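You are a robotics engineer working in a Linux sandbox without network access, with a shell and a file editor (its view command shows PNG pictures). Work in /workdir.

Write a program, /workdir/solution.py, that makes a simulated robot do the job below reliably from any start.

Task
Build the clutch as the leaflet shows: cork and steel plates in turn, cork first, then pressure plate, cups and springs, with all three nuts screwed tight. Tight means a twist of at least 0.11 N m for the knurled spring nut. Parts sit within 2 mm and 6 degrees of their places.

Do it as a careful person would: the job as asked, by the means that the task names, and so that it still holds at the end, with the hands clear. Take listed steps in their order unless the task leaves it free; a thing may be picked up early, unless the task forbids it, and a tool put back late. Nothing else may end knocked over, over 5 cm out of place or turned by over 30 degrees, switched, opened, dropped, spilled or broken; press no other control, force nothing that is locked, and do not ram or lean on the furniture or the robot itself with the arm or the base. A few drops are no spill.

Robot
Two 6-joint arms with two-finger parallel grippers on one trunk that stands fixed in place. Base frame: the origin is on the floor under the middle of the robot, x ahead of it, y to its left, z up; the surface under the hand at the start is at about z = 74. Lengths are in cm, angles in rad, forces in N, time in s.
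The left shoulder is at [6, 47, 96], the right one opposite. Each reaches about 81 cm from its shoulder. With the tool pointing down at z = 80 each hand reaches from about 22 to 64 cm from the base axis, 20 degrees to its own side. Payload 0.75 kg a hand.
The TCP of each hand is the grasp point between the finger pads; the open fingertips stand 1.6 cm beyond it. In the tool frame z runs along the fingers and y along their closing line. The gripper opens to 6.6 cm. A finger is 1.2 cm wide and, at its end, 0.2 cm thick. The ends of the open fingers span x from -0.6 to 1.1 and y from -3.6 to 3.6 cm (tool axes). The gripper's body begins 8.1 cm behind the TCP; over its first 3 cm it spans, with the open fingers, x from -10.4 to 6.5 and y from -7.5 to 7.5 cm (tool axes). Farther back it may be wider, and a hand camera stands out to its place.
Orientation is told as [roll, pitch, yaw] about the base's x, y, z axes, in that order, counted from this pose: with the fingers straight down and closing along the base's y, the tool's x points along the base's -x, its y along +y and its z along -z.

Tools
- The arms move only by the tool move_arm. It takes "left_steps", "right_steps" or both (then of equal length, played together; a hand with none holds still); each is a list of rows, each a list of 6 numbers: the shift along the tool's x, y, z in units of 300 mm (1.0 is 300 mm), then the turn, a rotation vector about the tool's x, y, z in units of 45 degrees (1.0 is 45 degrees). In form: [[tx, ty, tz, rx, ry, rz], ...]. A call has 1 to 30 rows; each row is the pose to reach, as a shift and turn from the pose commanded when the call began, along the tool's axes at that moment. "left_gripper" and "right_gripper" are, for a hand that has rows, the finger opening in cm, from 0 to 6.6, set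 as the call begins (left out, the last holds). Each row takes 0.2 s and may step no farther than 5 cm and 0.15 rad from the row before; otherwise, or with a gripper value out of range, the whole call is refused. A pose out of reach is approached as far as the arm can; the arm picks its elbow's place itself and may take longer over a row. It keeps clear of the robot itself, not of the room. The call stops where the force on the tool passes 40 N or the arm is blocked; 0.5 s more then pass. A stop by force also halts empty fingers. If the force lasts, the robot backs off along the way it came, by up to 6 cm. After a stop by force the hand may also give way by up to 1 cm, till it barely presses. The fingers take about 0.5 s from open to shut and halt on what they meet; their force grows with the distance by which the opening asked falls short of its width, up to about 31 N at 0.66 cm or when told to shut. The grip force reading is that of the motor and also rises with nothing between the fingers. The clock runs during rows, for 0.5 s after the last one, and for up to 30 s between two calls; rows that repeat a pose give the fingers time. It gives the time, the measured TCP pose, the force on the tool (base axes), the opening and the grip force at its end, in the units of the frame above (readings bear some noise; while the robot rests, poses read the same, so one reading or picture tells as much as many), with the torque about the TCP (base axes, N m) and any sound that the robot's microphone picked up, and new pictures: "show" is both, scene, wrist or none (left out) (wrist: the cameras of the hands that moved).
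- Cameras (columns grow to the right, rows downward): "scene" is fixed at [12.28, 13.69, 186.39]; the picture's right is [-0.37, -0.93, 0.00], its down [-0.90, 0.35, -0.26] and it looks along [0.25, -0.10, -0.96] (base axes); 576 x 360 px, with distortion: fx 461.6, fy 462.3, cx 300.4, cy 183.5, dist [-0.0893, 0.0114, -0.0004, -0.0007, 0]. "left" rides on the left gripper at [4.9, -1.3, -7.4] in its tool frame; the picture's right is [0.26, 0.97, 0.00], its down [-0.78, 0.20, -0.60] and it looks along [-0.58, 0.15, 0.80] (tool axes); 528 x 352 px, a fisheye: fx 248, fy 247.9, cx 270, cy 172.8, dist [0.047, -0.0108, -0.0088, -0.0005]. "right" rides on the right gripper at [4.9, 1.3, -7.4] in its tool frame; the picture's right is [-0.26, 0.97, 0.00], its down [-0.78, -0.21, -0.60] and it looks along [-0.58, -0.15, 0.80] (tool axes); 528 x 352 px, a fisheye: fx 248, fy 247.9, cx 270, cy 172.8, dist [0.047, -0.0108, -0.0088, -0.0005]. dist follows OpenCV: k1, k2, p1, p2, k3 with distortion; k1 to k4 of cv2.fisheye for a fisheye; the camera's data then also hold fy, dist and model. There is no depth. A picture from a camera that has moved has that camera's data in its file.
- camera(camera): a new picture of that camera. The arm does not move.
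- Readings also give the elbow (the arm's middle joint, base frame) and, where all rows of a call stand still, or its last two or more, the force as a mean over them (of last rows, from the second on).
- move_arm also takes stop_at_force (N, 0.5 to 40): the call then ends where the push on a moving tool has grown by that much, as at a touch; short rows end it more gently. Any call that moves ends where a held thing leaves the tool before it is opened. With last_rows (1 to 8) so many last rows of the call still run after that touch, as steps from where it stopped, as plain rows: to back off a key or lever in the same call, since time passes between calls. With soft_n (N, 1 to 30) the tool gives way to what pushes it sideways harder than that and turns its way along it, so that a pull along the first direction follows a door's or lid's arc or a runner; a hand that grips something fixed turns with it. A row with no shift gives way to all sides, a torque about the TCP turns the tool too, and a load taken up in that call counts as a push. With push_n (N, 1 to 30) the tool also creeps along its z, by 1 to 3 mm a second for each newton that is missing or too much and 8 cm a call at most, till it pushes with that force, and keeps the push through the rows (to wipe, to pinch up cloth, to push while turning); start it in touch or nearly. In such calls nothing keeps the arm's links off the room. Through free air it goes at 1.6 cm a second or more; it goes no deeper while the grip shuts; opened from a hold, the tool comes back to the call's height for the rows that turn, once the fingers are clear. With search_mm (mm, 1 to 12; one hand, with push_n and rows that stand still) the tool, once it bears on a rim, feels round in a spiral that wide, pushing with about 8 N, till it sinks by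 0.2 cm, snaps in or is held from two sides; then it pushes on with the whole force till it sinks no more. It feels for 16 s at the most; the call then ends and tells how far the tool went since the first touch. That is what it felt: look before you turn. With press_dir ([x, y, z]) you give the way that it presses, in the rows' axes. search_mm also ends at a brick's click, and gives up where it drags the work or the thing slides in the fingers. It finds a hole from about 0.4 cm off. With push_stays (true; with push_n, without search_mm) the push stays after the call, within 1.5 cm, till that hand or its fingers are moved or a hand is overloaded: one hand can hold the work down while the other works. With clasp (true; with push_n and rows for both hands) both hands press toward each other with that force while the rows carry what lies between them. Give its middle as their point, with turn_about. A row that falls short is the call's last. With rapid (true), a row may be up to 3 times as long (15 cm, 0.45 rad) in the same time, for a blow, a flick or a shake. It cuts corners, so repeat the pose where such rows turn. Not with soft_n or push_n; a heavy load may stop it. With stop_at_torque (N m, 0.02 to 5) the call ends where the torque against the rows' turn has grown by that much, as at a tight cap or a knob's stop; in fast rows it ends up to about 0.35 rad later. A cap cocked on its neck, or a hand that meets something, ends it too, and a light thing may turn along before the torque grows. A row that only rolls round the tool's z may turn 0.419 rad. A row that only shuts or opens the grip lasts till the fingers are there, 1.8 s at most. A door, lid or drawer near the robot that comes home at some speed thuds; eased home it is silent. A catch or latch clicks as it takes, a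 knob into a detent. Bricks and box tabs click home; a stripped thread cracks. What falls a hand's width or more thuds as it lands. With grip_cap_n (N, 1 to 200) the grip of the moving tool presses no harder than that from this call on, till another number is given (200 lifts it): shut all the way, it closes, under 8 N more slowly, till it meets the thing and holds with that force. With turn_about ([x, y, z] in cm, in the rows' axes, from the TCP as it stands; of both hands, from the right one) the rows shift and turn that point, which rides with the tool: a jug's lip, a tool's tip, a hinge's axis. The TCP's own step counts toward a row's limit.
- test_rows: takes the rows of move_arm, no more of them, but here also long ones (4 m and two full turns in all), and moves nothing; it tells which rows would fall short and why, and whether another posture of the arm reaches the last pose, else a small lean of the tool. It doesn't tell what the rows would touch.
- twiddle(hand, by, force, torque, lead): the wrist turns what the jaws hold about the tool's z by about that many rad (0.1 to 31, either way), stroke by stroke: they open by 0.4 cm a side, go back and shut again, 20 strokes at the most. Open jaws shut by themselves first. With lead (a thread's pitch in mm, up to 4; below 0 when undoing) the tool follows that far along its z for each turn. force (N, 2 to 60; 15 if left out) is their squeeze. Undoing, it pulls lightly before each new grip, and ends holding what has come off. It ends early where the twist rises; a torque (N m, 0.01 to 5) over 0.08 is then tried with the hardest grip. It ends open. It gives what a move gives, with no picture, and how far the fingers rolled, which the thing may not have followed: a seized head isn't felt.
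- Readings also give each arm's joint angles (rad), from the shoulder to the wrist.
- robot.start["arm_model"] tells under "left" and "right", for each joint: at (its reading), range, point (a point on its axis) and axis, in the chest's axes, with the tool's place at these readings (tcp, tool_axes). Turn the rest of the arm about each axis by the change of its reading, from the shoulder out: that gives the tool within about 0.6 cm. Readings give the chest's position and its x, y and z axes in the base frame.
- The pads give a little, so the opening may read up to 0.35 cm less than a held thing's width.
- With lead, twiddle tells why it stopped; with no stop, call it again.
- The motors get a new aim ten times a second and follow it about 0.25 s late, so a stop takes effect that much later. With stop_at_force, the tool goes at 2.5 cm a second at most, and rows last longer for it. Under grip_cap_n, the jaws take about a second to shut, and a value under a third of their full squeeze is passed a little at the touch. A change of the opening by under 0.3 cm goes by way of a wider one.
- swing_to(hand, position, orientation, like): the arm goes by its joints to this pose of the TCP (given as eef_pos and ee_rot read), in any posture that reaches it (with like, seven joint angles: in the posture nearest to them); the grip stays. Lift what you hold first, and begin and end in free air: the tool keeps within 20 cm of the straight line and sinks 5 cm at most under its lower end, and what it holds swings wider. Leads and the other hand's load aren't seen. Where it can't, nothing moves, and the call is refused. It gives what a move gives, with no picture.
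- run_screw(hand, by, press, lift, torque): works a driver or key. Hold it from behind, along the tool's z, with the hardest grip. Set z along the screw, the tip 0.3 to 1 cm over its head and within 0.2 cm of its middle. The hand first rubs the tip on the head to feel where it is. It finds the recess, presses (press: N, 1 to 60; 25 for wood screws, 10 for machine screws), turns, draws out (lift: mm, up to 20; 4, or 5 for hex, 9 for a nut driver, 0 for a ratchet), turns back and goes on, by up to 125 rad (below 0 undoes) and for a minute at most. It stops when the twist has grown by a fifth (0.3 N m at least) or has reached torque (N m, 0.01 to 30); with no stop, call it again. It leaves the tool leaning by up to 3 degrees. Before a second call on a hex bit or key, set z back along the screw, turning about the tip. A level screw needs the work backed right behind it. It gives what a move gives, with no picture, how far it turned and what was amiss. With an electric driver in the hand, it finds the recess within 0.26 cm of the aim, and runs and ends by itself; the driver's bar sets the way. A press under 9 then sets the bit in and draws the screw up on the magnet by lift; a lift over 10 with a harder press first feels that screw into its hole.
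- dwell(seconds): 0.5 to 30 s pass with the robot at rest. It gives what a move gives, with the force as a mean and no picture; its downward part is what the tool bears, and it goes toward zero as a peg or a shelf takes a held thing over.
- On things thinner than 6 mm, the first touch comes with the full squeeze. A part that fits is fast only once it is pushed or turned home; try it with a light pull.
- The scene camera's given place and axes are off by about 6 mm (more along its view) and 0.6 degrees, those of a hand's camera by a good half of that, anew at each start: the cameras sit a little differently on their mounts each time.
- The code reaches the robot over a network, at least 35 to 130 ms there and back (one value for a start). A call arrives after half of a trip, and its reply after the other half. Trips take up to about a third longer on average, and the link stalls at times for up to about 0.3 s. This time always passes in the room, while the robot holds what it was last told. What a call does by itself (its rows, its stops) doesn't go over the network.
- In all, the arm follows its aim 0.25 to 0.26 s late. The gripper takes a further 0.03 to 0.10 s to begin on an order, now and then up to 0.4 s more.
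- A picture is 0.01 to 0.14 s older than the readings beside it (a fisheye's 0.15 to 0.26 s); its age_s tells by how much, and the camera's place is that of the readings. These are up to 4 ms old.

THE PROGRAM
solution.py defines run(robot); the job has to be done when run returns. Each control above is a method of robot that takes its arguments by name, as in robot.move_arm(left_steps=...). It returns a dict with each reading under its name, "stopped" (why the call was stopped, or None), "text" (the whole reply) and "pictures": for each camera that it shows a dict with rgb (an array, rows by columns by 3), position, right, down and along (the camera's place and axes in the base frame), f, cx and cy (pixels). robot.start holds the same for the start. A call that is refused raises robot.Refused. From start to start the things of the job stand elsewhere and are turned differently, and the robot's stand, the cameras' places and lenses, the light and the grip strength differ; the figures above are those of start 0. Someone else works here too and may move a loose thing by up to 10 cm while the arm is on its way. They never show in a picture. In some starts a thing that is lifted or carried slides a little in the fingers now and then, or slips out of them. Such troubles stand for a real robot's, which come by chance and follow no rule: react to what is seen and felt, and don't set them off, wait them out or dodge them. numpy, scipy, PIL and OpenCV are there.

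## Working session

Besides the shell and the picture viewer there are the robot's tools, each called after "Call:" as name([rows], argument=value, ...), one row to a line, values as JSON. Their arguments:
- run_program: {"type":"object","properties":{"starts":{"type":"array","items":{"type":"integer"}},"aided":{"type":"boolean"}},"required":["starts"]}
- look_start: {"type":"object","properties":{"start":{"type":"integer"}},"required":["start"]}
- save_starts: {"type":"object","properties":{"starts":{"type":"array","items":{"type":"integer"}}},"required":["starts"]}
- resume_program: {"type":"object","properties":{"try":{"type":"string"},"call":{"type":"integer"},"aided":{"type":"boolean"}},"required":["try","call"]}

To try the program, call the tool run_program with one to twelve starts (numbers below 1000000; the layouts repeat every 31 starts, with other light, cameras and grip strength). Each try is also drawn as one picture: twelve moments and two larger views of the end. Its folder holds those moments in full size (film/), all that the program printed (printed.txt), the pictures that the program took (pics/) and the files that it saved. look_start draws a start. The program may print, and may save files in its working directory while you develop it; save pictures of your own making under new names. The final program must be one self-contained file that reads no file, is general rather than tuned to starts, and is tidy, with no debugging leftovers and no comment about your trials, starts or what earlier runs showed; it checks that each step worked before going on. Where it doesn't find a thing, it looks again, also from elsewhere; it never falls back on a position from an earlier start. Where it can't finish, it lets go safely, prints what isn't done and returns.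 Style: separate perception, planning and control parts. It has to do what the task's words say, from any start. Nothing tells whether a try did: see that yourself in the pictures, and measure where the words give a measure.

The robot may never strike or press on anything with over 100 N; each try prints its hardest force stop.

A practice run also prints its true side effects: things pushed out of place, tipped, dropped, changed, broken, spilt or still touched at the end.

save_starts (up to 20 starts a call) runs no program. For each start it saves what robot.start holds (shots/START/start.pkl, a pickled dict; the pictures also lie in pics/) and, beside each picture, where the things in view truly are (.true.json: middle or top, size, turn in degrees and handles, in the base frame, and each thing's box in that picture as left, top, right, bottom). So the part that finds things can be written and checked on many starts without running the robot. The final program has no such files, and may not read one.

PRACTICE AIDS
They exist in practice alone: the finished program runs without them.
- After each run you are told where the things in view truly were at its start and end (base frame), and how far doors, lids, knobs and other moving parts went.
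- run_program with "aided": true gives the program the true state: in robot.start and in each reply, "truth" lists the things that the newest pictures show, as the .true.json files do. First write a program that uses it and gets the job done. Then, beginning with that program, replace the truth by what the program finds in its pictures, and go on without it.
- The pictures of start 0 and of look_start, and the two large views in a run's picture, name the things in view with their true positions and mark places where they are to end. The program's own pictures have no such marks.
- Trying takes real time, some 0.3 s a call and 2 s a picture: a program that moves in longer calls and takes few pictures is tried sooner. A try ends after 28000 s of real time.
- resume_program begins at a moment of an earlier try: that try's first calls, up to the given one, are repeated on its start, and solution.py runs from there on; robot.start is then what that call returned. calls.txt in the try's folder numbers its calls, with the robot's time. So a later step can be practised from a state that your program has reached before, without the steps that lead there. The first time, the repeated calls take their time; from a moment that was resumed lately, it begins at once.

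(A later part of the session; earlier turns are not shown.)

```bash
cd /workdir; cat src/a_geometry.py src/b_shapes.py
```

```text
import itertools
from collections import namedtuple

import cv2
import numpy as np
from scipy.spatial.transform import Rotation

cv2.setNumThreads(1)

TABLE = 74.0
UP = np.array([0.0, 0.0, 1.0])
DOWNWARD = np.diag([-1.0, 1.0, -1.0])
DEG = np.pi / 180
SIDES = {"left": 1, "right": -1}


class Setback(Exception):
    """A step did not work out."""


# --------------------------------------------------------------------------
# Geometry: poses are 4 x 4 matrices, lengths are in cm
# --------------------------------------------------------------------------

def turn(vector):
    return cv2.Rodrigues(np.asarray(vector, float))[0]


def turn_vector(rotation):
    return Rotation.from_matrix(rotation).as_rotvec()


def rot_x(angle):
    c, s = np.cos(angle), np.sin(angle)
    return np.array([[1, 0, 0], [0, c, -s], [0, s, c]])


def rot_y(angle):
    c, s = np.cos(angle), np.sin(angle)
    return np.array([[c, 0, s], [0, 1, 0], [-s, 0, c]])


def rot_z(angle):
    c, s = np.cos(angle), np.sin(angle)
    return np.array([[c, -s, 0], [s, c, 0], [0, 0, 1]])


def pose(rotation=None, place=(0, 0, 0)):
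    matrix = np.eye(4)
    if rotation is not None:
        matrix[:3, :3] = rotation
    matrix[:3, 3] = place
    return matrix


def flat_pose(x, y, z, yaw=0.0):
    return pose(rot_z(yaw), (x, y, z))


def inverse(matrix):
    return pose(matrix[:3, :3].T, -matrix[:3, :3].T @ matrix[:3, 3])


def apply(matrix, points):
    return np.asarray(points) @ matrix[:3, :3].T + matrix[:3, 3]


def step_pose(step):
    """The pose of a shift and a rotation vector."""
    return pose(turn(step[3:]), step[:3])


def step_between(start, end):
    """Shift and rotation vector from one pose to another, in the first one's axes."""
    change = inverse(start) @ end
    return np.r_[change[:3, 3], turn_vector(change[:3, :3])]


def blend(start, end, share):
    return start @ step_pose(share * step_between(start, end))


def shifted(matrix, shift):
    return pose(matrix[:3, :3], matrix[:3, 3] + shift)


def raised(matrix, height):
    return shifted(matrix, height * UP)


def yaw_of(matrix):
    return np.arctan2(matrix[1, 0] - matrix[0, 1], matrix[0, 0] + matrix[1, 1])


def lean_of(matrix):
    """Angle between a pose's z axis and the vertical."""
    return np.arccos(np.clip(matrix[2, 2], -1, 1))


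def wrap(angle, period=2 * np.pi):
    return (angle + period / 2) % period - period / 2


def unit(vector):
    return vector / (np.linalg.norm(vector, axis=-1, keepdims=True) + 1e-12)


def apart(a, b):
    """Horizontal distance between two poses."""
    return np.hypot(*(a[:2, 3] - b[:2, 3]))


def heading(angle):
    return np.array([np.cos(angle), np.sin(angle), 0.0])


def box_distance(points, low, high):
    """Signed distance from points to an axis-aligned box."""
    excess = np.maximum(np.asarray(low) - points, points - np.asarray(high))
    return np.linalg.norm(np.maximum(excess, 0), axis=-1) + np.minimum(excess.max(-1), 0)


def cylinder_distance(points, radius, low, high):
    """Signed distance from points to a cylinder about the z axis."""
    across = np.hypot(points[..., 0], points[..., 1]) - radius
    along = np.maximum(low - points[..., 2], points[..., 2] - high)
    outside = np.hypot(np.maximum(across, 0), np.maximum(along, 0))
    return outside + np.minimum(np.maximum(across, along), 0)


class Linkage:
    """Kinematics of one arm.

    Its joints are heading, shoulder (from upright), elbow (from straight),
    forearm roll, wrist pitch and wrist roll.
    """

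    def __init__(self, model, chest):
        points = np.array(model["point"])
        self.shoulder = points[1] + chest
        self.upper = np.linalg.norm(points[3] - points[1])
        self.fore = np.linalg.norm(points[5] - points[3])
        self.hand = np.linalg.norm(model["tcp"] - points[5])

    def forward(self, q):
        upper = rot_z(q[0]) @ rot_y(q[1])
        fore = upper @ rot_y(q[2])
        hand = fore @ rot_z(q[3]) @ rot_y(q[4]) @ rot_z(q[5])
        reach = self.upper * upper[:, 2] + self.fore * fore[:, 2] + self.hand * hand[:, 2]
        return pose(hand, self.shoulder + reach)

    def axes(self, q):
        """The direction of each joint's axis and a point on it."""
        turns, frame = [], np.eye(3)
        for angle, about in zip(q, (rot_z, rot_y, rot_y, rot_z, rot_y, rot_z)):
            frame = frame @ about(angle)
            turns.append(frame)
        elbow = self.shoulder + self.upper * turns[1][:, 2]
        wrist = elbow + self.fore * turns[2][:, 2]
        return (np.array([frame[:, k] for frame, k in zip(turns, (2, 1, 1, 2, 1, 2))]),
                np.array([self.shoulder, self.shoulder, elbow, wrist, wrist, wrist]))

    def joints(self, tool, least_elbow=0.0):
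        """The joints for a pose, or for the nearest one that leaves the elbow so much bent."""
        wrist = tool[:3, 3] - self.hand * tool[:3, 2] - self.shoulder
        cosine = (wrist @ wrist - self.upper ** 2 - self.fore ** 2) / (2 * self.upper * self.fore)
        elbow = np.arccos(np.clip(cosine, -1, np.cos(least_elbow)))
        shoulder = np.arctan2(np.hypot(wrist[0], wrist[1]), wrist[2]) - np.arctan2(
            self.fore * np.sin(elbow), self.upper + self.fore * np.cos(elbow))
        bearing = np.arctan2(wrist[1], wrist[0])
        hand = (rot_z(bearing) @ rot_y(shoulder + elbow)).T @ tool[:3, :3]
        return np.array([bearing, shoulder, elbow, np.arctan2(hand[1, 2], hand[0, 2]),
                         np.arccos(np.clip(hand[2, 2], -1, 1)),
                         np.arctan2(hand[2, 1], -hand[2, 0])])

    def levers(self, q):
        """How far the hand lies out from the shoulder, the elbow and the wrist, in arm lengths."""
        hand = 0.4 * self.hand * (np.sin(q[1] + q[2]) * np.cos(q[4])
                                  + np.cos(q[1] + q[2]) * np.sin(q[4]) * np.cos(q[3]))
        fore = hand + self.fore * np.sin(q[1] + q[2])
        return np.array([fore + self.upper * np.sin(q[1]), fore, hand]) / (self.upper + self.fore)


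# --------------------------------------------------------------------------
# Perception: the shapes of things, as the edges that an eye sees of them
#
# edges(eye) gives points, tangents and whether each is in sight, all in the
# thing's own frame.
# --------------------------------------------------------------------------

def arc(radius, height, count, start=0.0, end=2 * np.pi, centre=(0, 0)):
    angle = start + (np.arange(count) + 0.5) / count * (end - start)
    cos, sin, zero = np.cos(angle), np.sin(angle), np.zeros(count)
    return (np.c_[centre[0] + radius * cos, centre[1] + radius * sin, zero + height],
            np.c_[-sin, cos, zero])


def line(start, end, count):
    start, end = np.array(start, float), np.array(end, float)
    share = (np.arange(count)[:, None] + 0.5) / count
    return start + share * (end - start), np.tile(unit(end - start), (count, 1))


def joined(pieces):
    return tuple(np.concatenate(column) for column in zip(*pieces))


def repeated(pieces, count, first=0.0):
    """Edges copied evenly round the z axis."""
    points, tangents = joined(pieces)
    turns = [rot_z(first + 2 * np.pi * k / count).T for k in range(count)]
    return joined([(points @ r, tangents @ r) for r in turns])


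def rectangle(low, high, height, count):
    corners = [(low[0], low[1]), (high[0], low[1]), (high[0], high[1]), (low[0], high[1])]
    return joined([line((*corners[k - 1], height), (*corners[k], height), count) for k in range(4)])


def flanks(eye, radius, low, high, count, centre=(0, 0)):
    """The two outline edges of an upright cylinder."""
    offset = eye[:2] - np.asarray(centre)
    spread = np.arccos(min(radius / (np.hypot(*offset) + 1e-9), 1.0))
    bearing = np.arctan2(offset[1], offset[0])
    feet = [centre + radius * heading(bearing + side * spread)[:2] for side in (-1, 1)]
    return joined([line((*foot, low), (*foot, high), count) for foot in feet])


def sight_at(points, eye, height):
    """Where the lines of sight from points to the eye pass a height."""
    share = (height - points[:, 2]) / (eye[2] - points[:, 2])
    return points + share[:, None] * (eye - points)


def everything(edges):
    return (*edges, np.ones(len(edges[0]), bool))


def screened(screens, place, points, eye):
    """Whether any of some things hides each point of a shape that stands at a place."""
    hidden = np.zeros(len(points), bool)
    for screen in screens:
        local = inverse(screen.pose) @ place
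        hidden |= screen.shape.hides(apply(local, points), apply(local, eye))
    return hidden


class Thing:
    """Something in the room: its shape and where it was last seen."""

    def __init__(self, shape, place):
        self.shape, self.pose = shape, place


class Screened:
    """A shape near a place, less the edges that other things hide from one camera."""

    def __init__(self, shape, place, screens, camera):
        eye = apply(inverse(place), camera[:3, 3])
        self.shape, self.open = shape, ~screened(screens, place, shape.edges(eye)[0], eye)

    def edges(self, eye):
        points, tangents, seen = self.shape.edges(eye)
        return points, tangents, seen & self.open


class Fingertips:
    """The outlines of the two fingertips, in the tool's frame."""

    far, near, end, thick = -0.15, 0.8, 1.6, 0.27
    far_slope, near_slope, toe_in, back_slope = 0.36, 0.207, 0.1, 0.415

    def __init__(self, gap):
        self.gap = gap

    def corners(self, side, rise):
        """Far and near corners of the pad, then of the back, at a height over the tip."""
        pad = self.gap / 2 + self.toe_in * rise
        back = self.gap / 2 + min(self.thick + self.back_slope * rise, 2.5)
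        return np.array([(x, side * y, self.end - rise) for y in (pad, back) for x in (
            self.far - self.far_slope * rise, self.near + self.near_slope * rise)])

    def edges(self, eye):
        pieces = []
        for side in (-1, 1):
            tip, upper = self.corners(side, 0), self.corners(side, 2.5)
            pieces += [line(tip[0], tip[1], 10), line(tip[0], upper[0], 14), line(tip[3], upper[3], 14)]
        return everything(joined(pieces))

    def hulls(self):
        """Convex pieces that enclose the fingers."""
        for side in (-1, 1):
            yield np.r_[self.corners(side, 0), self.corners(side, 5.4)]
            yield np.r_[self.corners(side, 4), self.corners(side, 8.5)]
            yield np.array([(x, side * (self.gap / 2 + y), z) for y in (0.4, 2.45) for x, z in (
                (1.8, -3.8), (2.65, -4.6), (2.95, -5.2), (2.9, -5.9), (2.2, -7.5), (0, -7.5))])


class Tray:
    """A white board with four pairs of rails; its frame lies on the table amid the rails."""

    name, size = "tray", 24.0
    half_depth, inner, outer, top, peg_top = 13.55, 19.65, 13.45, 1.4, 2.3
    rail_top, rail_half_length, rail_half_width, rail_spacing = 2.3, 5.5, 0.3, 2.2
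    slot_x, slot_y = 6.8, 6.9

    def __init__(self, side):
        self.side = side

    def bounds(self):
        ends = sorted((self.side * self.outer, -self.side * self.inner))
        return np.array([-self.half_depth, ends[0]]), np.array([self.half_depth, ends[1]])

    def slots(self):
        return np.array([(x * self.slot_x, y * self.slot_y) for x in (-1, 1) for y in (-1, 1)])

    def rails(self):
        return np.array([slot + (0, side * self.rail_spacing) for slot in self.slots() for side in (-1, 1)])

    def pegs(self):
        return np.array([(x, -16.8 * self.side) for x in np.linspace(-10.4, 10.4, 4 + self.side)])

    def distance(self, points):
        low, high = self.bounds()
        rail = np.array([self.rail_half_length, self.rail_half_width, self.rail_top])
        rails = box_distance(points[:, None] - np.c_[self.rails(), np.zeros(8)], -rail, rail)
        pegs = cylinder_distance(points[:, None] - np.c_[self.pegs(), np.zeros(4 + self.side)], 0.25, 0, self.peg_top)
        return np.c_[box_distance(points, (*low, 0), (*high, self.top)), rails, pegs].min(axis=1)

    def outline(self):
        rails = [line((x - 3, y, 0), (x + 3, y, 0), 8) for x, y in self.rails()]
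        return joined([rectangle(*self.bounds(), 0, 50)] + rails)

    def edges(self, eye):
        pieces = [rectangle(*self.bounds(), self.top, 50)]
        for x, y in self.rails():
            for side in (-1, 1):
                edge = y + side * self.rail_half_width
                pieces.append(line((x - 2.4, edge, self.rail_top), (x + 2.4, edge, self.rail_top), 5))
        return everything(joined(pieces))


class Leaflet:
    """A board that leans back on a stand; its frame lies amid its lower edge, with x to the back."""

    name, size = "leaflet", 38.0
    half_width, length, lean, foot = 21.0, 29.7, 30 * DEG, 0.7

    def board(self):
        return pose(rot_y(self.lean), (0, 0, self.foot))

    def corners(self):
        return apply(self.board(), [(0, side * self.half_width, rise) for side, rise in (
            (-1, 0), (1, 0), (1, self.length), (-1, self.length))])

    def edges(self, eye):
        corners = self.corners()
        return everything(joined([line(corners[k - 1], corners[k], 40) for k in range(4)]))

    def distance(self, points):
        return box_distance(apply(inverse(self.board()), points),
                            (0, -self.half_width, -10), (25, self.half_width, self.length))


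class Part:
    """What the loose parts share: they are round and reach from `bottom` to `top` along their z."""

    def hides(self, points, eye):
        """Whether the part lies between each point and the eye."""
        hidden = np.zeros(len(points), bool)
        for height in np.linspace(self.bottom, self.top, 2 + int((self.top - self.bottom) / 0.5)):
            between = (height - points[:, 2]) * np.sign(eye[2] - height) > 0.08
            hidden |= between & (self.distance(sight_at(points, eye, height)) < 0.08)
        return hidden

    def extent(self):
        """Points round the part's widest."""
        return np.concatenate([arc(self.size - 0.3, height, 12)[0] for height in (self.bottom, self.top)])


class Plate(Part):
    """What the plates share; a plate's frame lies on its top."""

    size, top, reversible, least_support = 5.7, 0.0, False, 0.3

    @property
    def bottom(self):
        return -self.thick

    def outline(self):
        return joined([arc(self.inner, 0, 60), arc(self.outer, 0, 80)])

    def distance(self, points):
        return np.maximum(cylinder_distance(points, self.outer, -self.thick, 0),
                          self.inner - np.hypot(points[:, 0], points[:, 1]))


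class CorkPlate(Plate):
    """A ring with six outer tabs and eighteen cork pads."""

    name, symmetry = "cork plate", 6
    inner, outer, thick = 3.75, 5.08, 0.3
    tab_end, tab_half_width = 5.56, 0.585
    pad_inner, pad_outer, pad_half_angle = 3.76, 5.04, 8 * DEG

    def edges(self, eye):
        half, inside, outside = self.pad_half_angle, self.pad_inner, self.pad_outer
        pad = [arc(outside, 0, 4, -half, half), arc(inside, 0, 3, -half, half)]
        pad += [line((inside + 0.1) * heading(a), (outside - 0.1) * heading(a), 3) for a in (-half, half)]
        width, level = self.tab_half_width, -0.08
        tab = [arc(self.tab_end, level, 5, -0.08, 0.08)]
        tab += [line((outside + 0.1, y, level), (self.tab_end - 0.1, y, level), 2) for y in (-width, width)]
        return everything(joined([repeated(pad, 18), repeated(tab, 6)]))


class SteelPlate(Plate):
    """A ring with six inner teeth."""

    name, symmetry = "steel plate", 6
    inner, outer, thick = 3.61, 4.955, 0.2
    tooth_end, tooth_half_width = 3.31, 0.4

    def edges(self, eye):
        width = self.tooth_half_width
        sector = [arc(self.inner, 0, 14, 0.16, np.pi / 3 - 0.16), arc(self.tooth_end, 0, 5, -0.09, 0.09),
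                  arc(self.outer, 0, 22, 0, np.pi / 3)]
        sector += [line((self.tooth_end + 0.05, y, 0), (self.inner - 0.08, y, 0), 3) for y in (-width, width)]
        return everything(repeated(sector, 6))


class PressurePlate(Plate):
    """A red disc with three holes and a knob."""

    name, symmetry = "pressure plate", 3
    outer, thick = 5.1, 0.38
    hole, hole_circle, knob, top = 0.84, 2.11, 0.6, 1.2

    def holes(self):
        return np.array([self.hole_circle * heading(k * 2 * np.pi / 3) for k in range(3)])

    def outline(self):
        return arc(self.outer, 0, 90)

    def distance(self, points):
        off_holes = np.linalg.norm(points[:, None, :2] - self.holes()[:, :2], axis=2).min(axis=1)
        return np.minimum(np.maximum(cylinder_distance(points, self.outer, -self.thick, 0), self.hole - off_holes),
                          cylinder_distance(points, self.knob, 0, self.top))

    def edges(self, eye):
        holes = repeated([arc(self.hole, 0, 24, centre=(self.hole_circle, 0))], 3)
        points, tangents = joined([arc(self.outer, 0, 90), holes])
        rim = np.arange(len(points)) < 90
        outward = np.c_[tangents[:, 1], -tangents[:, 0]] * np.where(rim, 1, -1)[:, None]
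        side_shows = np.sum(outward * (eye - points)[:, :2], axis=1) > 0
        points[side_shows, 2] = -self.thick
        seen = np.ones(len(points), bool)
        for height in (0.4, 0.8, self.top):
            seen &= np.hypot(*sight_at(points, eye, height)[:, :2].T) > self.knob + 0.1
        return points, tangents, seen


class Basket:
    """The slotted basket with hub and studs on its blue base; its frame lies on the table."""

    name, symmetry, size = "clutch basket", 1, 12.0
    base_x, base_y, base_top = 7.6, 6.8, 1.5
    gear, floor = 6.4, 4.12
    wall_inner, wall_outer, wall_top, wall_shoulder = 5.21, 5.6, 6.73, 6.6
    slot_half_width, slot_mouth = 0.66, 0.95
    hub_inner, hub_outer, hub_top, hub_ribs = 3.03, 3.3, 5.95, 3.62
    stud, stud_circle, stud_top, first_stud = 0.25, 2.11, 8.6, np.pi / 2

    def __init__(self):
        self.mounted = []

    @property
    def level(self):
        """The height of the plates put in so far."""
        return max([self.floor] + [part.pose[2, 3] for part in self.mounted if isinstance(part.shape, Plate)])

    def studs(self):
        return np.array([self.stud_circle * heading(self.first_stud + k * 2 * np.pi / 3)[:2] for k in range(3)])

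    def outline(self):
        return joined([arc(self.wall_outer, 0, 60), arc(self.wall_inner, 0, 40)])

    def off_slot(self, points):
        """How far points lie from the middle of the nearest slot."""
        angle = wrap(np.arctan2(points[..., 1], points[..., 0]), np.pi / 3)
        return np.abs(np.hypot(points[..., 0], points[..., 1]) * np.sin(angle))

    def distance(self, points):
        """A rough distance, for a hand that passes by."""
        return np.minimum.reduce([
            box_distance(points, (-self.base_x, -self.base_y, 0), (self.base_x, self.base_y, self.base_top)),
            cylinder_distance(points, self.gear + 0.2, 0, self.floor),
            cylinder_distance(points, self.wall_outer, 0, self.wall_top),
            cylinder_distance(points, self.stud_circle + 0.8, 0, self.stud_top + 0.5)])

    def close_distance(self, points, but=None):
        """The distance for fingers that reach in; `but` leaves out one stud with what is on it."""
        radius = np.hypot(points[:, 0], points[:, 1])
        wall = np.maximum.reduce([cylinder_distance(points, self.wall_outer, 0, self.wall_top),
                                  self.wall_inner - radius, self.slot_half_width + 0.1 - self.off_slot(points)])
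        hub = np.maximum(cylinder_distance(points, self.hub_outer, 0, self.hub_top), self.hub_inner - radius)
        others = [centre for k, centre in enumerate(self.studs()) if k != but]
        studs = [cylinder_distance(points - (*centre, 0), self.stud, 0, self.stud_top) for centre in others]
        parts = [part.shape.distance(apply(inverse(part.pose), points)) for part in self.mounted
                 if but is None or np.hypot(*(part.pose[:2, 3] - self.studs()[but])) > 1]
        return np.minimum.reduce([wall, hub, cylinder_distance(points, self.gear, 0, self.floor)] + studs + parts)

    def stud_edges(self, eye, lowest):
        pieces = []
        for centre in self.studs():
            pieces += [flanks(eye, self.stud, lowest, self.stud_top - 0.2, 8, centre),
                       arc(self.stud, self.stud_top, 8, centre=centre)]
        return joined(pieces)

    def wall_edges(self):
        mouth, half = self.slot_mouth / self.wall_outer + 0.02, self.slot_half_width
        sector = [arc(self.wall_outer, self.wall_top, 20, mouth, np.pi / 3 - mouth),
                  arc(self.wall_inner, self.wall_shoulder, 8, mouth, np.pi / 3 - mouth)]
        for radius, y in itertools.product((self.wall_inner, self.wall_outer), (-half, half)):
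            x = np.sqrt(radius ** 2 - y ** 2)
            sector.append(line((x, y, self.floor + 0.1), (x, y, self.wall_shoulder - 0.1), 6))
        return repeated(sector, 6)

    def solid(self, points):
        radius, height = np.hypot(points[..., 0], points[..., 1]), points[..., 2]
        top = np.interp(radius, (self.wall_inner, self.wall_outer), (self.wall_shoulder, self.wall_top))
        wall = ((radius > self.wall_inner + 0.02) & (radius < self.wall_outer - 0.02)
                & (height < top - 0.02) & (self.off_slot(points) > self.slot_half_width + 0.02))
        hub = (radius > self.hub_inner + 0.02) & (radius < self.hub_outer - 0.02) & (height < self.hub_top - 0.02)
        pack = (radius < self.wall_inner) & (height < self.level - 0.1)
        return wall | hub | pack | ((radius < self.gear) & (height < self.floor - 0.1))

    def hides(self, points, eye):
        sight = (eye - points) / np.maximum(eye[2] - points[:, 2:], 1.0)
        rises = np.linspace(0.2, 2.45, 22) ** 2
        hidden = self.solid(points[:, None] + rises[None, :, None] * sight[:, None]).any(axis=1)
        return hidden | screened(self.mounted[7:], np.eye(4), points, eye)

    def edges(self, eye):
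        points, tangents = joined([
            rectangle((-self.base_x, -self.base_y), (self.base_x, self.base_y), self.base_top, 24),
            self.wall_edges(), self.stud_edges(eye, 6.0),
            arc(self.hub_inner, self.hub_top, 60), arc(self.hub_outer, self.hub_top, 60)])
        return points, tangents, ~self.hides(points, eye)


class Sleeve(Part):
    """What cups, springs and nuts share: a round body with a bore; its frame lies at its middle."""

    size, symmetry, least_support = 1.5, 0, 0.2

    @property
    def rim(self):
        return self.radius

    @property
    def top(self):
        return self.length / 2

    @property
    def bottom(self):
        return -self.length / 2

    def edges(self, eye):
        half = self.length / 2
        near = np.sign(eye[2]) * half
        bearing = np.arctan2(eye[1], eye[0])
        front = self.rim if near > 0 else self.radius - self.bevel
        back = self.radius if near > 0 else self.rim
        points, tangents = joined([
            arc(front, near, 24), arc(self.bore if near > 0 else self.lower_bore, near, 16),
            arc(back, np.sign(near) * (self.bevel - half), 24, bearing - np.pi, bearing + np.pi),
            flanks(eye, self.radius, -half + 0.15, half - 0.15, 10)])
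        seen = np.ones(len(points), bool)
        for height, radius in ((near, front), (0.5 * near, self.radius), (-0.6 * near, self.radius)):
            behind = (height - points[:, 2]) * near > 0.05
            seen &= ~behind | (np.hypot(*sight_at(points, eye, height)[:, :2].T) > radius - 0.02)
        return points, tangents, seen

    def distance(self, points):
        return cylinder_distance(points, self.rim, -self.length / 2, self.length / 2)


class Cup(Sleeve):
    name = "spring cup"
    radius, rim, length, bore, lower_bore, bevel = 0.81, 1.05, 2.0, 0.73, 0.35, 0.05
    flange, floor, grip, reversible = 0.12, 0.12, 0.06, False


class Spring(Sleeve):
    name = "spring"
    radius, length, bore, lower_bore, bevel = 0.62, 3.0, 0.5, 0.5, 0.0
    grip, reversible = 0.45, True


class Nut(Sleeve):
    name = "nut"
    radius, length, bore, lower_bore, bevel = 0.74, 1.6, 0.33, 0.33, 0.08
    grip, reversible = 0.4, True
```

```bash
cd /workdir; cat src/c_vision.py src/d_calibration.py src/e_scene.py
```

```text
# --------------------------------------------------------------------------
# Perception: pictures, and fitting shapes to them
# --------------------------------------------------------------------------

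Fit = namedtuple("Fit", "pose information support count")
WIDE_SPREADS = (8, 6, 5, 4, 3, 2, 1.5, 1, 0.8)


class Picture:
    """One picture of a hand's fisheye camera, taken from the pose `camera`."""

    def __init__(self, data, camera):
        self.camera = camera
        self.focal = np.array([data["f"], data["fy"]], np.float32)
        self.centre = np.array([data["cx"], data["cy"]], np.float32)
        self.lens = [float(k) for k in data["dist"]]
        self.colour = cv2.GaussianBlur(data["rgb"].astype(np.float32), (0, 0), 0.5)
        self.slope_x = cv2.Scharr(self.colour, -1, 1, 0, scale=1 / 32)
        self.slope_y = cv2.Scharr(self.colour, -1, 0, 1, scale=1 / 32)
        lit = (data["rgb"].max(axis=2) > 12).astype(np.uint8)
        rim = cv2.convexHull(cv2.findNonZero(cv2.erode(lit, np.ones((3, 3), np.uint8))))
        self.free = cv2.fillConvexPoly(np.zeros_like(lit), rim, 1)
        self.free = cv2.erode(self.free, np.ones((5, 5), np.uint8), borderValue=0)
        grain = np.linalg.norm(self.slope_x, axis=2)[self.free > 0]
        self.faint = max(3.0, 3.0 * np.percentile(grain, 40))
        self.directions = {}

    def distorted(self, angle):
        square, k = angle * angle, self.lens
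        return 1 + square * (k[0] + square * (k[1] + square * (k[2] + square * k[3])))

    def pixels(self, points):
        """Pixels of points given in the camera's frame."""
        radius = np.hypot(points[..., 0], points[..., 1]) + 1e-9
        angle = np.minimum(np.arctan2(radius, points[..., 2]), 1.35)
        return points[..., :2] * (angle * self.distorted(angle) / radius)[..., None] * self.focal + self.centre

    def project(self, points):
        """Pixels of points given in the base frame."""
        return self.pixels(apply(inverse(self.camera), points))

    def rays(self, pixels):
        """Directions of pixels in the base frame."""
        flat = (np.asarray(pixels, float) - self.centre) / self.focal
        radius = np.linalg.norm(flat, axis=-1) + 1e-9
        angle = radius
        for _ in range(6):
            angle = radius / self.distorted(np.minimum(angle, 1.35))
        rays = np.concatenate([flat * (np.sin(angle) / radius)[..., None], np.cos(angle)[..., None]], -1)
        return rays @ self.camera[:3, :3].T

    def on_level(self, pixels, height):
        """Where pixels lie if they show something at this height."""
        rays = self.rays(pixels)
        length = (height - self.camera[2, 3]) / np.minimum(rays[..., 2], -1e-3)
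        return self.camera[:3, 3] + rays * length[..., None]

    def eye_in(self, frame):
        return apply(inverse(frame), self.camera[:3, 3])

    def hide(self, hull, margin=3):
        """Leaves out what a convex body, given by its corners in the base frame, covers."""
        share = np.linspace(0, 1, 4)[:, None, None, None]
        points = hull[None, :, None] * share + hull[None, None, :] * (1 - share)
        outline = cv2.convexHull(np.round(self.project(points.reshape(-1, 3))).astype(np.int32))
        cv2.fillConvexPoly(self.free, outline, 0)
        cv2.polylines(self.free, [outline], True, 0, 2 * margin)

    def shows(self, pixels):
        return sample(self.free, pixels, cv2.INTER_NEAREST) > 0

    def edge_directions(self, blur):
        if blur not in self.directions:
            self.directions[blur] = edge_directions(self.slope_x, self.slope_y, self.free, self.faint, blur)
        return self.directions[blur]


class LevelView:
    """A patch of a picture laid out on a level plane: rows run along x, columns along y."""

    def __init__(self, picture, centre, reach, pitch):
        count = int(reach / pitch)
        steps = np.arange(-count, count + 1, dtype=np.float32) * pitch
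        self.points = np.stack(np.broadcast_arrays(
            centre[0] + steps[:, None], centre[1] + steps[None, :], np.float32(centre[2])), -1).astype(np.float32)
        pixels = picture.project(self.points)
        self.pitch, self.faint = pitch, picture.faint
        self.free = picture.shows(pixels).astype(np.float32)
        shrink = pitch * picture.focal[0] / np.linalg.norm(picture.camera[:3, 3] - centre)
        self.colour = sample(cv2.GaussianBlur(picture.colour, (0, 0), 0.3 * shrink + 0.1), pixels)

    def matches(self, outline, yaws, blur, count):
        """The poses at which a flat line drawing best matches the picture's edges."""
        field = edge_directions(cv2.Scharr(self.colour, -1, 0, 1, scale=1 / 32),
                                cv2.Scharr(self.colour, -1, 1, 0, scale=1 / 32),
                                self.free, self.faint, blur / self.pitch)
        layers = [np.ascontiguousarray(field[..., 0]), np.ascontiguousarray(field[..., 1]), self.free]
        scores = []
        for yaw in yaws:
            points, tangents = (rows @ rot_z(yaw).T for rows in outline)
            cells = np.round(points[:, :2] / self.pitch).astype(int)
            half = np.abs(cells).max(axis=0)
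            stencil = np.zeros((3, *(2 * half + 1)), np.float32)
            x, y = tangents[:, 0], tangents[:, 1]
            for layer, values in zip(stencil, (y * y - x * x, -2 * x * y, 1)):
                np.add.at(layer, tuple((cells + half).T), values)
            even, odd, shown = (cv2.filter2D(layer, -1, kernel, borderType=cv2.BORDER_CONSTANT)
                                for layer, kernel in zip(layers, stencil))
            scores.append((even + odd) / (shown + 0.4 * len(points)))
        best, which = np.max(scores, axis=0), np.argmax(scores, axis=0)
        size = 2 * int(max(2 * blur, 0.6) / self.pitch) + 1
        peaks = np.argwhere(best >= cv2.dilate(best, np.ones((size, size), np.uint8)))
        peaks = peaks[np.argsort(-best[tuple(peaks.T)])][:count]
        return [(best[i, j], flat_pose(*self.points[i, j], yaws[which[i, j]])) for i, j in peaks]


def edge_directions(slope_x, slope_y, free, faint, blur):
    """Cosine and sine of twice the direction across the edges, weighted by their presence."""
    xx, yy, xy = (np.einsum("ijk,ijk->ij", a, b) for a, b in (
        (slope_x, slope_x), (slope_y, slope_y), (slope_x, slope_y)))
    weight = free / (xx + yy + np.float32(2 * faint ** 2))
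    return cv2.GaussianBlur(np.dstack([(xx - yy) * weight, 2 * xy * weight]), (0, 0), blur)


def sample(image, pixels, method=cv2.INTER_LINEAR):
    grid = np.ascontiguousarray(pixels, np.float32)
    grid = grid.reshape(-1, 1, 2) if grid.ndim < 3 else grid.reshape(-1, *grid.shape[-2:])
    return cv2.remap(image, grid, None, method).reshape(pixels.shape[:-1] + image.shape[2:])


def disc(radius):
    steps = np.arange(-int(radius), int(radius) + 1)
    return (np.hypot(steps[:, None], steps) <= radius).astype(np.float32)


def edge_scores(picture, shape, poses, blur=1.5):
    """How well a shape's edges match the picture at each of some poses close to each other."""
    poses = np.asarray(poses)
    points, tangents, seen = shape.edges(picture.eye_in(poses[len(poses) // 2]))
    keep = np.flatnonzero(seen)[::1 + seen.sum() // 260]
    points, tangents, scores = points[keep].astype(np.float32), tangents[keep].astype(np.float32), []
    for local in np.array_split((inverse(picture.camera) @ poses).astype(np.float32), 1 + len(poses) // 300):
        turns = local[:, :3, :3].transpose(0, 2, 1)
        places = points @ turns + local[:, None, :3, 3]
        pixels = picture.pixels(places)
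        x, y = np.moveaxis(picture.pixels(places + 0.02 * tangents @ turns) - pixels, -1, 0)
        field = sample(picture.edge_directions(blur), pixels)
        match = (field[..., 0] * (y * y - x * x) - field[..., 1] * 2 * x * y) / (x * x + y * y + 1e-9)
        scores.append(match.sum(axis=1) / (picture.shows(pixels).sum(axis=1) + 0.25 * len(keep)))
    return np.concatenate(scores)


def slid(start, reach, spacing, yaws=(0.0,)):
    """Poses on a level grid round a pose, each turned about its own z by the yaws."""
    count = int(round(reach / spacing))
    shifts = np.arange(-count, count + 1) * spacing
    turned = np.array([start @ pose(rot_z(yaw)) for yaw in yaws])
    poses = np.tile(turned, (len(shifts), len(shifts), 1, 1, 1))
    poses[..., 0, 3] += shifts[:, None, None]
    poses[..., 1, 3] += shifts[None, :, None]
    return poses.reshape(-1, 4, 4)


def edge_offsets(picture, place, points, tangents, spread):
    """Looks across each model edge for the picture's edges.

    Gives the offsets in pixels, their weights, how the offsets answer a step of the
    shape, and how well each point is borne out where it stands.
    """
    local = inverse(picture.camera) @ place
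    places = apply(local, points)
    pixels = picture.pixels(places)
    motion = np.stack([(picture.pixels(places + 1e-3 * local[:3, k]) - pixels) / 1e-3 for k in range(3)], -1)
    along = unit(np.einsum("nij,nj->ni", motion, tangents))
    across = np.c_[along[:, 1], -along[:, 0]]
    pull = np.einsum("ni,nij->nj", across, motion)
    reach = 2.5 * spread + 1.5
    offsets = np.linspace(-reach, reach, 2 * int(min(reach / 0.5, max(12, reach))) + 1)
    probes = pixels[:, None] + offsets[None, :, None] * across[:, None]
    slope_x, slope_y = sample(picture.slope_x, probes), sample(picture.slope_y, probes)
    normal = np.linalg.norm(slope_x * across[:, :1, None] + slope_y * across[:, 1:, None], axis=2)
    skew = np.linalg.norm(slope_x * along[:, :1, None] + slope_y * along[:, 1:, None], axis=2)
    before, here, after = normal[:, :-2], normal[:, 1:-1], normal[:, 2:]
    peak = (here > before) & (here >= after) & picture.shows(probes)[:, 1:-1]
    nudge = np.clip(0.5 * (after - before) / np.maximum(2 * here - before - after, 1e-6), -0.5, 0.5)
    found = offsets[1:-1] + nudge * (offsets[1] - offsets[0])
    strength = peak * np.maximum(here ** 2 - 3 * skew[:, 1:-1] ** 2, 0)
    strength /= strength + picture.faint ** 2 + 0.1 * strength.max(axis=1, keepdims=True)
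    chance = strength * np.exp(-0.5 * (found / spread) ** 2)
    total = chance.sum(axis=1) + 1e-9
    mean = (chance * found).sum(axis=1) / total
    variance = (chance * found ** 2).sum(axis=1) / total - mean ** 2
    weight = total / (total + 0.25) / (variance + 0.15 + 0.1 * spread ** 2)
    borne = (strength * np.exp(-0.5 * (found / 0.7) ** 2)).max(axis=1)
    return mean, weight, np.c_[pull, np.cross(points, pull)], borne


def doubt(shift, rise, lean, spin):
    """Information matrix of a guessed pose from its spreads in cm and degrees."""
    return np.diag(1 / np.array([shift, shift, rise, lean * DEG, lean * DEG, spin * DEG]) ** 2)


def in_axes(information, rotation):
    """An information matrix for a frame whose axes are the columns of a rotation."""
    both = np.kron(np.eye(2), rotation)
    return both.T @ information @ both


def fit_shape(picture, shape, guess, prior, spreads=(2.5, 2, 1.5, 1, 0.8, 0.7), start=None):
    """Draws a shape onto the picture's edges; `prior` tells how far the guess is trusted."""
    place = guess if start is None else start
    for spread in spreads:
        points, tangents, seen = shape.edges(picture.eye_in(place))
        seen = seen & picture.shows(picture.project(apply(place, points)))
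        if seen.sum() < 8:
            return Fit(guess, np.zeros((6, 6)), 0.0, 0)
        for _ in range(2):
            offset, weight, answer, borne = edge_offsets(picture, place, points[seen], tangents[seen], spread)
            weighted = 0.15 * answer.T * weight
            information = weighted @ answer
            step = np.linalg.solve(information + prior, weighted @ offset + prior @ step_between(place, guess))
            place = place @ step_pose(step)
    return Fit(place, information, borne.mean(), int(seen.sum()))


def find_fingertips(picture, tool, gap):
    """Fits the fingertips near where the tool is thought to be."""
    shape, shifts = Fingertips(gap), np.arange(-0.8, 0.81, 0.1)
    poses = tool @ np.array([pose(None, shift) for shift in itertools.product(shifts, shifts, shifts[2::3])])
    return fit_shape(picture, shape, tool, doubt(0.3, 0.3, 0.35, 0.35),
                     start=poses[np.argmax(edge_scores(picture, shape, poses, 2))])


def merit(fit):
    """How surely a fit shows its shape: well borne out along much of its edges."""
    return fit.support * fit.count / (fit.count + 25)


def find_tray(picture, tray, centre, reach):
    """Looks for a tray near a point on the table; the camera's pose may be far off."""
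    view = LevelView(picture, centre + tray.top * UP, reach + tray.size, 0.4)
    matches = view.matches(tray.outline(), np.arange(-20, 21, 4) * DEG, 0.7, 2)
    return max((fit_shape(picture, tray, raised(place, -tray.top), doubt(2, 2, 4, 3), WIDE_SPREADS)
                for _, place in matches), key=merit)


def find_leaflet(picture, leaflet, guess):
    poses = slid(guess, 16, 1.0, np.arange(-16, 17, 4) * DEG)
    best = np.argsort(-edge_scores(picture, leaflet, poses, 4))[:40:8]
    return max((fit_shape(picture, leaflet, poses[k], doubt(2, 0.3, 0.5, 3), WIDE_SPREADS) for k in best), key=merit)


def turned_fit(picture, shape, guess, prior):
    """Fits a round shape whose centre is about known but not its turn."""
    period = 2 * np.pi / shape.symmetry
    poses = slid(guess, 0.2, 0.2, np.arange(-period / 2, period / 2, 3 * DEG))
    start = poses[np.argmax(edge_scores(picture, shape, poses, 1.0))]
    return fit_shape(picture, shape, start, prior)


def find_plates(picture, shape, centre, reach, count, prior):
    """Fits of a kind of plate that lies about level with a point and within reach of it."""
    view = LevelView(picture, centre, reach + 6, 0.16)
    return [turned_fit(picture, shape, place, prior)
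            for score, place in view.matches(shape.outline(), [0.0], 0.16, count) if score > 0.12]


def nearby_fit(picture, shape, guess, prior, reach=0.6):
    """Fits a shape that lies close to a guess."""
    poses = slid(guess, reach, 0.15, (-2 * DEG, 0, 2 * DEG))
    return fit_shape(picture, shape, guess, prior, start=poses[np.argmax(edge_scores(picture, shape, poses))])


def find_basket(picture, basket, centre, reach):
    """Looks for the basket near a point on the table: first for its blue base, then for its wall."""
    view = LevelView(picture, centre + basket.base_top * UP, reach + 8, 0.4)
    blue = view.free * (view.colour[..., 2] > 1.2 * view.colour[..., 0] + 4)
    around = cv2.filter2D(blue, -1, disc(9.5 / view.pitch), borderType=cv2.BORDER_CONSTANT)
    base = view.points[around >= 0.9 * around.max()].mean(axis=0)
    view = LevelView(picture, np.array([*base[:2], TABLE + basket.wall_top]), 11, 0.16)
    fits = [turned_fit(picture, basket, raised(place, -basket.wall_top), doubt(0.6, 0.5, 1, 3))
            for _, place in view.matches(basket.outline(), [0.0], 0.16, 3)]
    best = max(fits, key=merit)
    return max((fit_shape(picture, basket, best.pose @ pose(rot_z(k * np.pi / 3)), doubt(0.6, 0.5, 1, 3))
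                for k in range(6)), key=merit)


# --------------------------------------------------------------------------
# Perception: how far the hands and their cameras truly are from the readings
# --------------------------------------------------------------------------

Sighting = namedtuple("Sighting", "hand joints landmark view covariance")
Shot = namedtuple("Shot", "hand joints gap data")


def read_tool(reply, hand):
    rotation = Rotation.from_euler("xyz", reply[hand + "_ee_rot"]).as_matrix()
    return pose(rotation @ DOWNWARD, reply[hand + "_eef_pos"])


def read_camera(data):
    rotation = Rotation.from_matrix(np.c_[data["right"], data["down"], data["along"]])
    return pose(rotation.as_matrix(), data["position"])


def swings(axes, points, frame):
    """The steps of a frame, in its own axes, for turns about some axes through points."""
    return np.c_[np.cross(axes, frame[:3, 3] - points) @ frame[:3, :3], axes @ frame[:3, :3]].T


class Calibration:
    """Fits each arm's errors to its sightings of landmarks that stand on the table.

    An arm has six joint offsets, three sags under its weight and six errors of its camera's mount.
    """

    SAGGING = [1, 2, 4]
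    SPREADS = np.r_[[3 * DEG] * 6, [0.5 * DEG] * 3, [0.3] * 3, [0.35 * DEG] * 3]
    JOINT_NOISE = 0.0015
    MOST_SIGHTINGS = 90

    def __init__(self, start):
        self.linkage, self.mount, self.errors, self.prior = {}, {}, {}, {}
        self.sightings = []
        for hand, side in SIDES.items():
            self.linkage[hand] = linkage = Linkage(start["arm_model"][hand], np.array(start["chest position"]))
            self.mount[hand] = inverse(read_tool(start, hand)) @ read_camera(start["pictures"][hand])
            self.errors[hand] = np.zeros(15)
            information = np.diag(self.SPREADS ** -2)
            usual = pose(DOWNWARD, (42, 25 * side, 85))
            tip = swings(*linkage.axes(linkage.joints(usual)), usual)[:3] / 0.7
            information[:6, :6] += tip.T @ tip
            self.prior[hand] = information, np.zeros(15)

    def offsets(self, hand, joints):
        offsets = self.errors[hand][:6].copy()
        offsets[self.SAGGING] += self.errors[hand][6:9] * self.linkage[hand].levers(joints)
        return offsets

    def tool(self, hand, joints):
        """The true pose of a tool at these joint readings."""
        return self.linkage[hand].forward(joints + self.offsets(hand, joints))

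    def lens(self, hand):
        """The camera's pose in its tool's frame."""
        return self.mount[hand] @ step_pose(self.errors[hand][9:])

    def joints(self, hand, tool, least_elbow=0.0):
        """The joint readings at which a tool truly has this pose."""
        true = self.linkage[hand].joints(tool, least_elbow)
        return true - self.offsets(hand, true - self.offsets(hand, true))

    def picture(self, shot):
        """A shot as a picture at its true pose, with the fingers masked out."""
        tool = self.tool(shot.hand, shot.joints)
        picture = Picture(shot.data, tool @ self.lens(shot.hand))
        for hull in Fingertips(shot.gap).hulls():
            picture.hide(apply(tool, hull))
        return picture

    def learn_mount(self, shot):
        """Finds how the camera sits from the fingertips in its picture."""
        mount = self.mount[shot.hand]
        fit = find_fingertips(Picture(shot.data, mount), np.eye(4), shot.gap)
        if fit.support < 0.5:
            return False
        errors = step_between(mount, inverse(fit.pose) @ mount)
        answer = self.mount_answer(mount, np.eye(4))
        information = answer.T @ fit.information @ answer + np.diag(self.SPREADS[9:] ** -2)
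        self.errors[shot.hand][9:] = self.prior[shot.hand][1][9:] = errors
        self.prior[shot.hand][0][9:, 9:] = information
        return True

    @staticmethod
    def mount_answer(camera, seen):
        axes = camera[:3, :3].T
        return np.c_[np.r_[(axes @ seen[:3, :3]).T, np.zeros((3, 3))], swings(axes, camera[:3, 3], seen)]

    def note(self, shot, picture, landmark, fit):
        covariance = np.linalg.inv(fit.information + doubt(5, 5, 10, 10))
        view = inverse(picture.camera) @ fit.pose
        self.sightings.append(Sighting(shot.hand, shot.joints, landmark, view, covariance))
        if len(self.sightings) > self.MOST_SIGHTINGS:
            self.sightings.pop(self.most_redundant())

    def most_redundant(self):
        joints = np.array([sighting.joints for sighting in self.sightings])
        same = np.array([[a.landmark is b.landmark and a.hand == b.hand for a in self.sightings]
                         for b in self.sightings])
        distance = np.linalg.norm(joints[:, None] - joints[None], axis=2)
        return int(np.argmin(np.where(np.triu(same, 1), distance, np.inf).min(axis=1)))

    def linearised(self, sighting):
        """A sighting's miss, its weight, and how it answers the arm's errors and the landmark's place."""
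        hand, joints, linkage = sighting.hand, sighting.joints, self.linkage[sighting.hand]
        true = joints + self.offsets(hand, joints)
        camera = linkage.forward(true) @ self.lens(hand)
        seen = camera @ sighting.view
        by_joints = swings(*linkage.axes(true), seen)
        by_arm = np.c_[by_joints, by_joints[:, self.SAGGING] * linkage.levers(joints),
                       self.mount_answer(camera, seen)]
        by_landmark = -np.eye(6)[:, [0, 1, 5]]
        weight = np.linalg.inv(sighting.covariance + self.JOINT_NOISE ** 2 * by_joints @ by_joints.T
                               + np.linalg.inv(doubt(0.03, 0.04, 0.08, 0.08)))
        return step_between(seen, sighting.landmark.pose), weight, np.c_[by_arm, by_landmark]

    def solve(self, rounds=2):
        landmarks = list({id(sighting.landmark): sighting.landmark for sighting in self.sightings}.values())
        first = {hand: 15 * k for k, hand in enumerate(SIDES)}
        size = 30 + 3 * len(landmarks)
        for remaining in reversed(range(rounds)):
            information, pull = 1e-6 * np.eye(size), np.zeros(size)
            for hand, (prior, mean) in self.prior.items():
                span = slice(first[hand], first[hand] + 15)
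                information[span, span] += prior
                pull[span] += prior @ (mean - self.errors[hand])
            for sighting in self.sightings:
                miss, weight, answer = self.linearised(sighting)
                weight = weight / (1 + miss @ weight @ miss / (20 * 3 ** remaining))
                columns = np.r_[first[sighting.hand] + np.arange(15),
                                30 + 3 * landmarks.index(sighting.landmark) + np.arange(3)]
                information[np.ix_(columns, columns)] += answer.T @ weight @ answer
                pull[columns] += answer.T @ weight @ miss
            step = np.linalg.solve(information, pull)
            for hand in SIDES:
                self.errors[hand] += step[first[hand]:first[hand] + 15]
            for landmark, (x, y, yaw) in zip(landmarks, step[30:].reshape(-1, 3)):
                landmark.pose = landmark.pose @ flat_pose(x, y, 0, yaw)


# --------------------------------------------------------------------------
# Perception: what is where
# --------------------------------------------------------------------------

def standing(place):
    return flat_pose(place[0, 3], place[1, 3], TABLE, yaw_of(place))


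class Scene:
    """The things on the table as they were last seen."""

    def __init__(self, start):
        self.calibration = Calibration(start)
        self.trays, self.basket, self.leaflet, self.parts = {}, None, None, []

    def things(self):
        return [*self.trays.values(), *filter(None, (self.basket, self.leaflet)), *self.parts]

    def support(self, point):
        """The height of the table or the tray under a point."""
        for tray in self.trays.values():
            if box_distance(apply(inverse(tray.pose), point)[:2], *tray.shape.bounds()) < 0:
                return TABLE + Tray.top
        return TABLE

    def refit(self, picture, part, reach):
        """Fits a loose part anew within reach of its last place."""
        shape, last = part.shape, part.pose
        if isinstance(shape, Plate):
            fits = find_plates(picture, shape, last[:3, 3], reach, 2, doubt(0.5, 0.2, 1, 4))
            fit = max(fits, key=merit, default=Fit(last, None, 0.0, 0))
            turned = fit.pose @ pose(rot_z(-np.round(yaw_of(inverse(last) @ fit.pose) * shape.symmetry / (2 * np.pi))
                                           * 2 * np.pi / shape.symmetry))
            return fit._replace(pose=turned)
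        poses = slid(last, reach, 0.1)
        start = poses[np.argmax(edge_scores(picture, shape, poses, 1.2))]
        lying = abs(last[2, 2]) < 0.7
        prior = in_axes(doubt(0.4, 0.1, 0.5, 6 if lying else 0.5), last[:3, :3])
        return fit_shape(picture, shape, start, prior, (1.5, 1, 0.8, 0.7))

    def refit_held(self, picture, tool, shape, held):
        """Fits a part in the fingers anew; it can only have slid between the pads."""
        spreads = np.array([0.25, 0.06, 0.2, 1.5 * DEG, 3 * DEG, 1.5 * DEG])
        prior = in_axes(np.diag(spreads ** -2), held[:3, :3])
        steps = np.arange(-0.4, 0.41, 0.1)
        poses = np.array([tool @ pose(None, (x, 0, z)) @ held for x in steps for z in steps[::2]])
        start = poses[np.argmax(edge_scores(picture, shape, poses, 1.5))]
        return fit_shape(picture, shape, tool @ held, prior, (2, 1.5, 1, 0.8, 0.7), start)

    def refit_basket(self, picture, screens=(), settled=False):
        """Fits the basket anew; `settled` tells that it was just seen from about here."""
        basket = self.basket
        shape = Screened(basket.shape, basket.pose, screens, picture.camera)
        if settled:
            fit = fit_shape(picture, shape, basket.pose, doubt(0.08, 0.08, 0.3, 0.4), (1.5, 1, 0.8, 0.7))
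        else:
            fit = nearby_fit(picture, shape, basket.pose, doubt(0.3, 0.2, 0.5, 1))
        if merit(fit) > 0.35:
            basket.pose = fit.pose
        return fit

    def seat_fit(self, picture, seat):
        """Finds a part at or over its seat, level or tipped; the pose is in the basket's frame."""
        shape, frame = seat.shape, self.basket.pose
        if isinstance(shape, Plate):
            hang = max(Basket.hub_top + shape.thick - seat.pose[2, 3], 0.35)
            guesses = [seat.pose, raised(seat.pose, hang)] + [
                shifted(pose(turn(hang / 7.8 * heading(k * np.pi / 3))) @ pose(seat.pose[:3, :3]), seat.pose[:3, 3] + 0.63 * hang * UP)
                for k in range(6)]
            prior = doubt(0.2, 0.2, 2, 3)
        else:
            guesses = [raised(seat.pose, rise) for rise in np.arange(0, 4.1, 0.4)]
            prior = doubt(0.1, 0.3, 2, 1)
        fits = [fit_shape(picture, Screened(shape, frame @ guess, [self.basket], picture.camera), frame @ guess, prior,
                          (2, 1.2, 0.8, 0.7)) for guess in guesses]
        note('  seat fits', np.array([merit(fit) for fit in fits]))
        fit = max(fits, key=merit)
        return fit._replace(pose=inverse(frame) @ fit.pose)
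```

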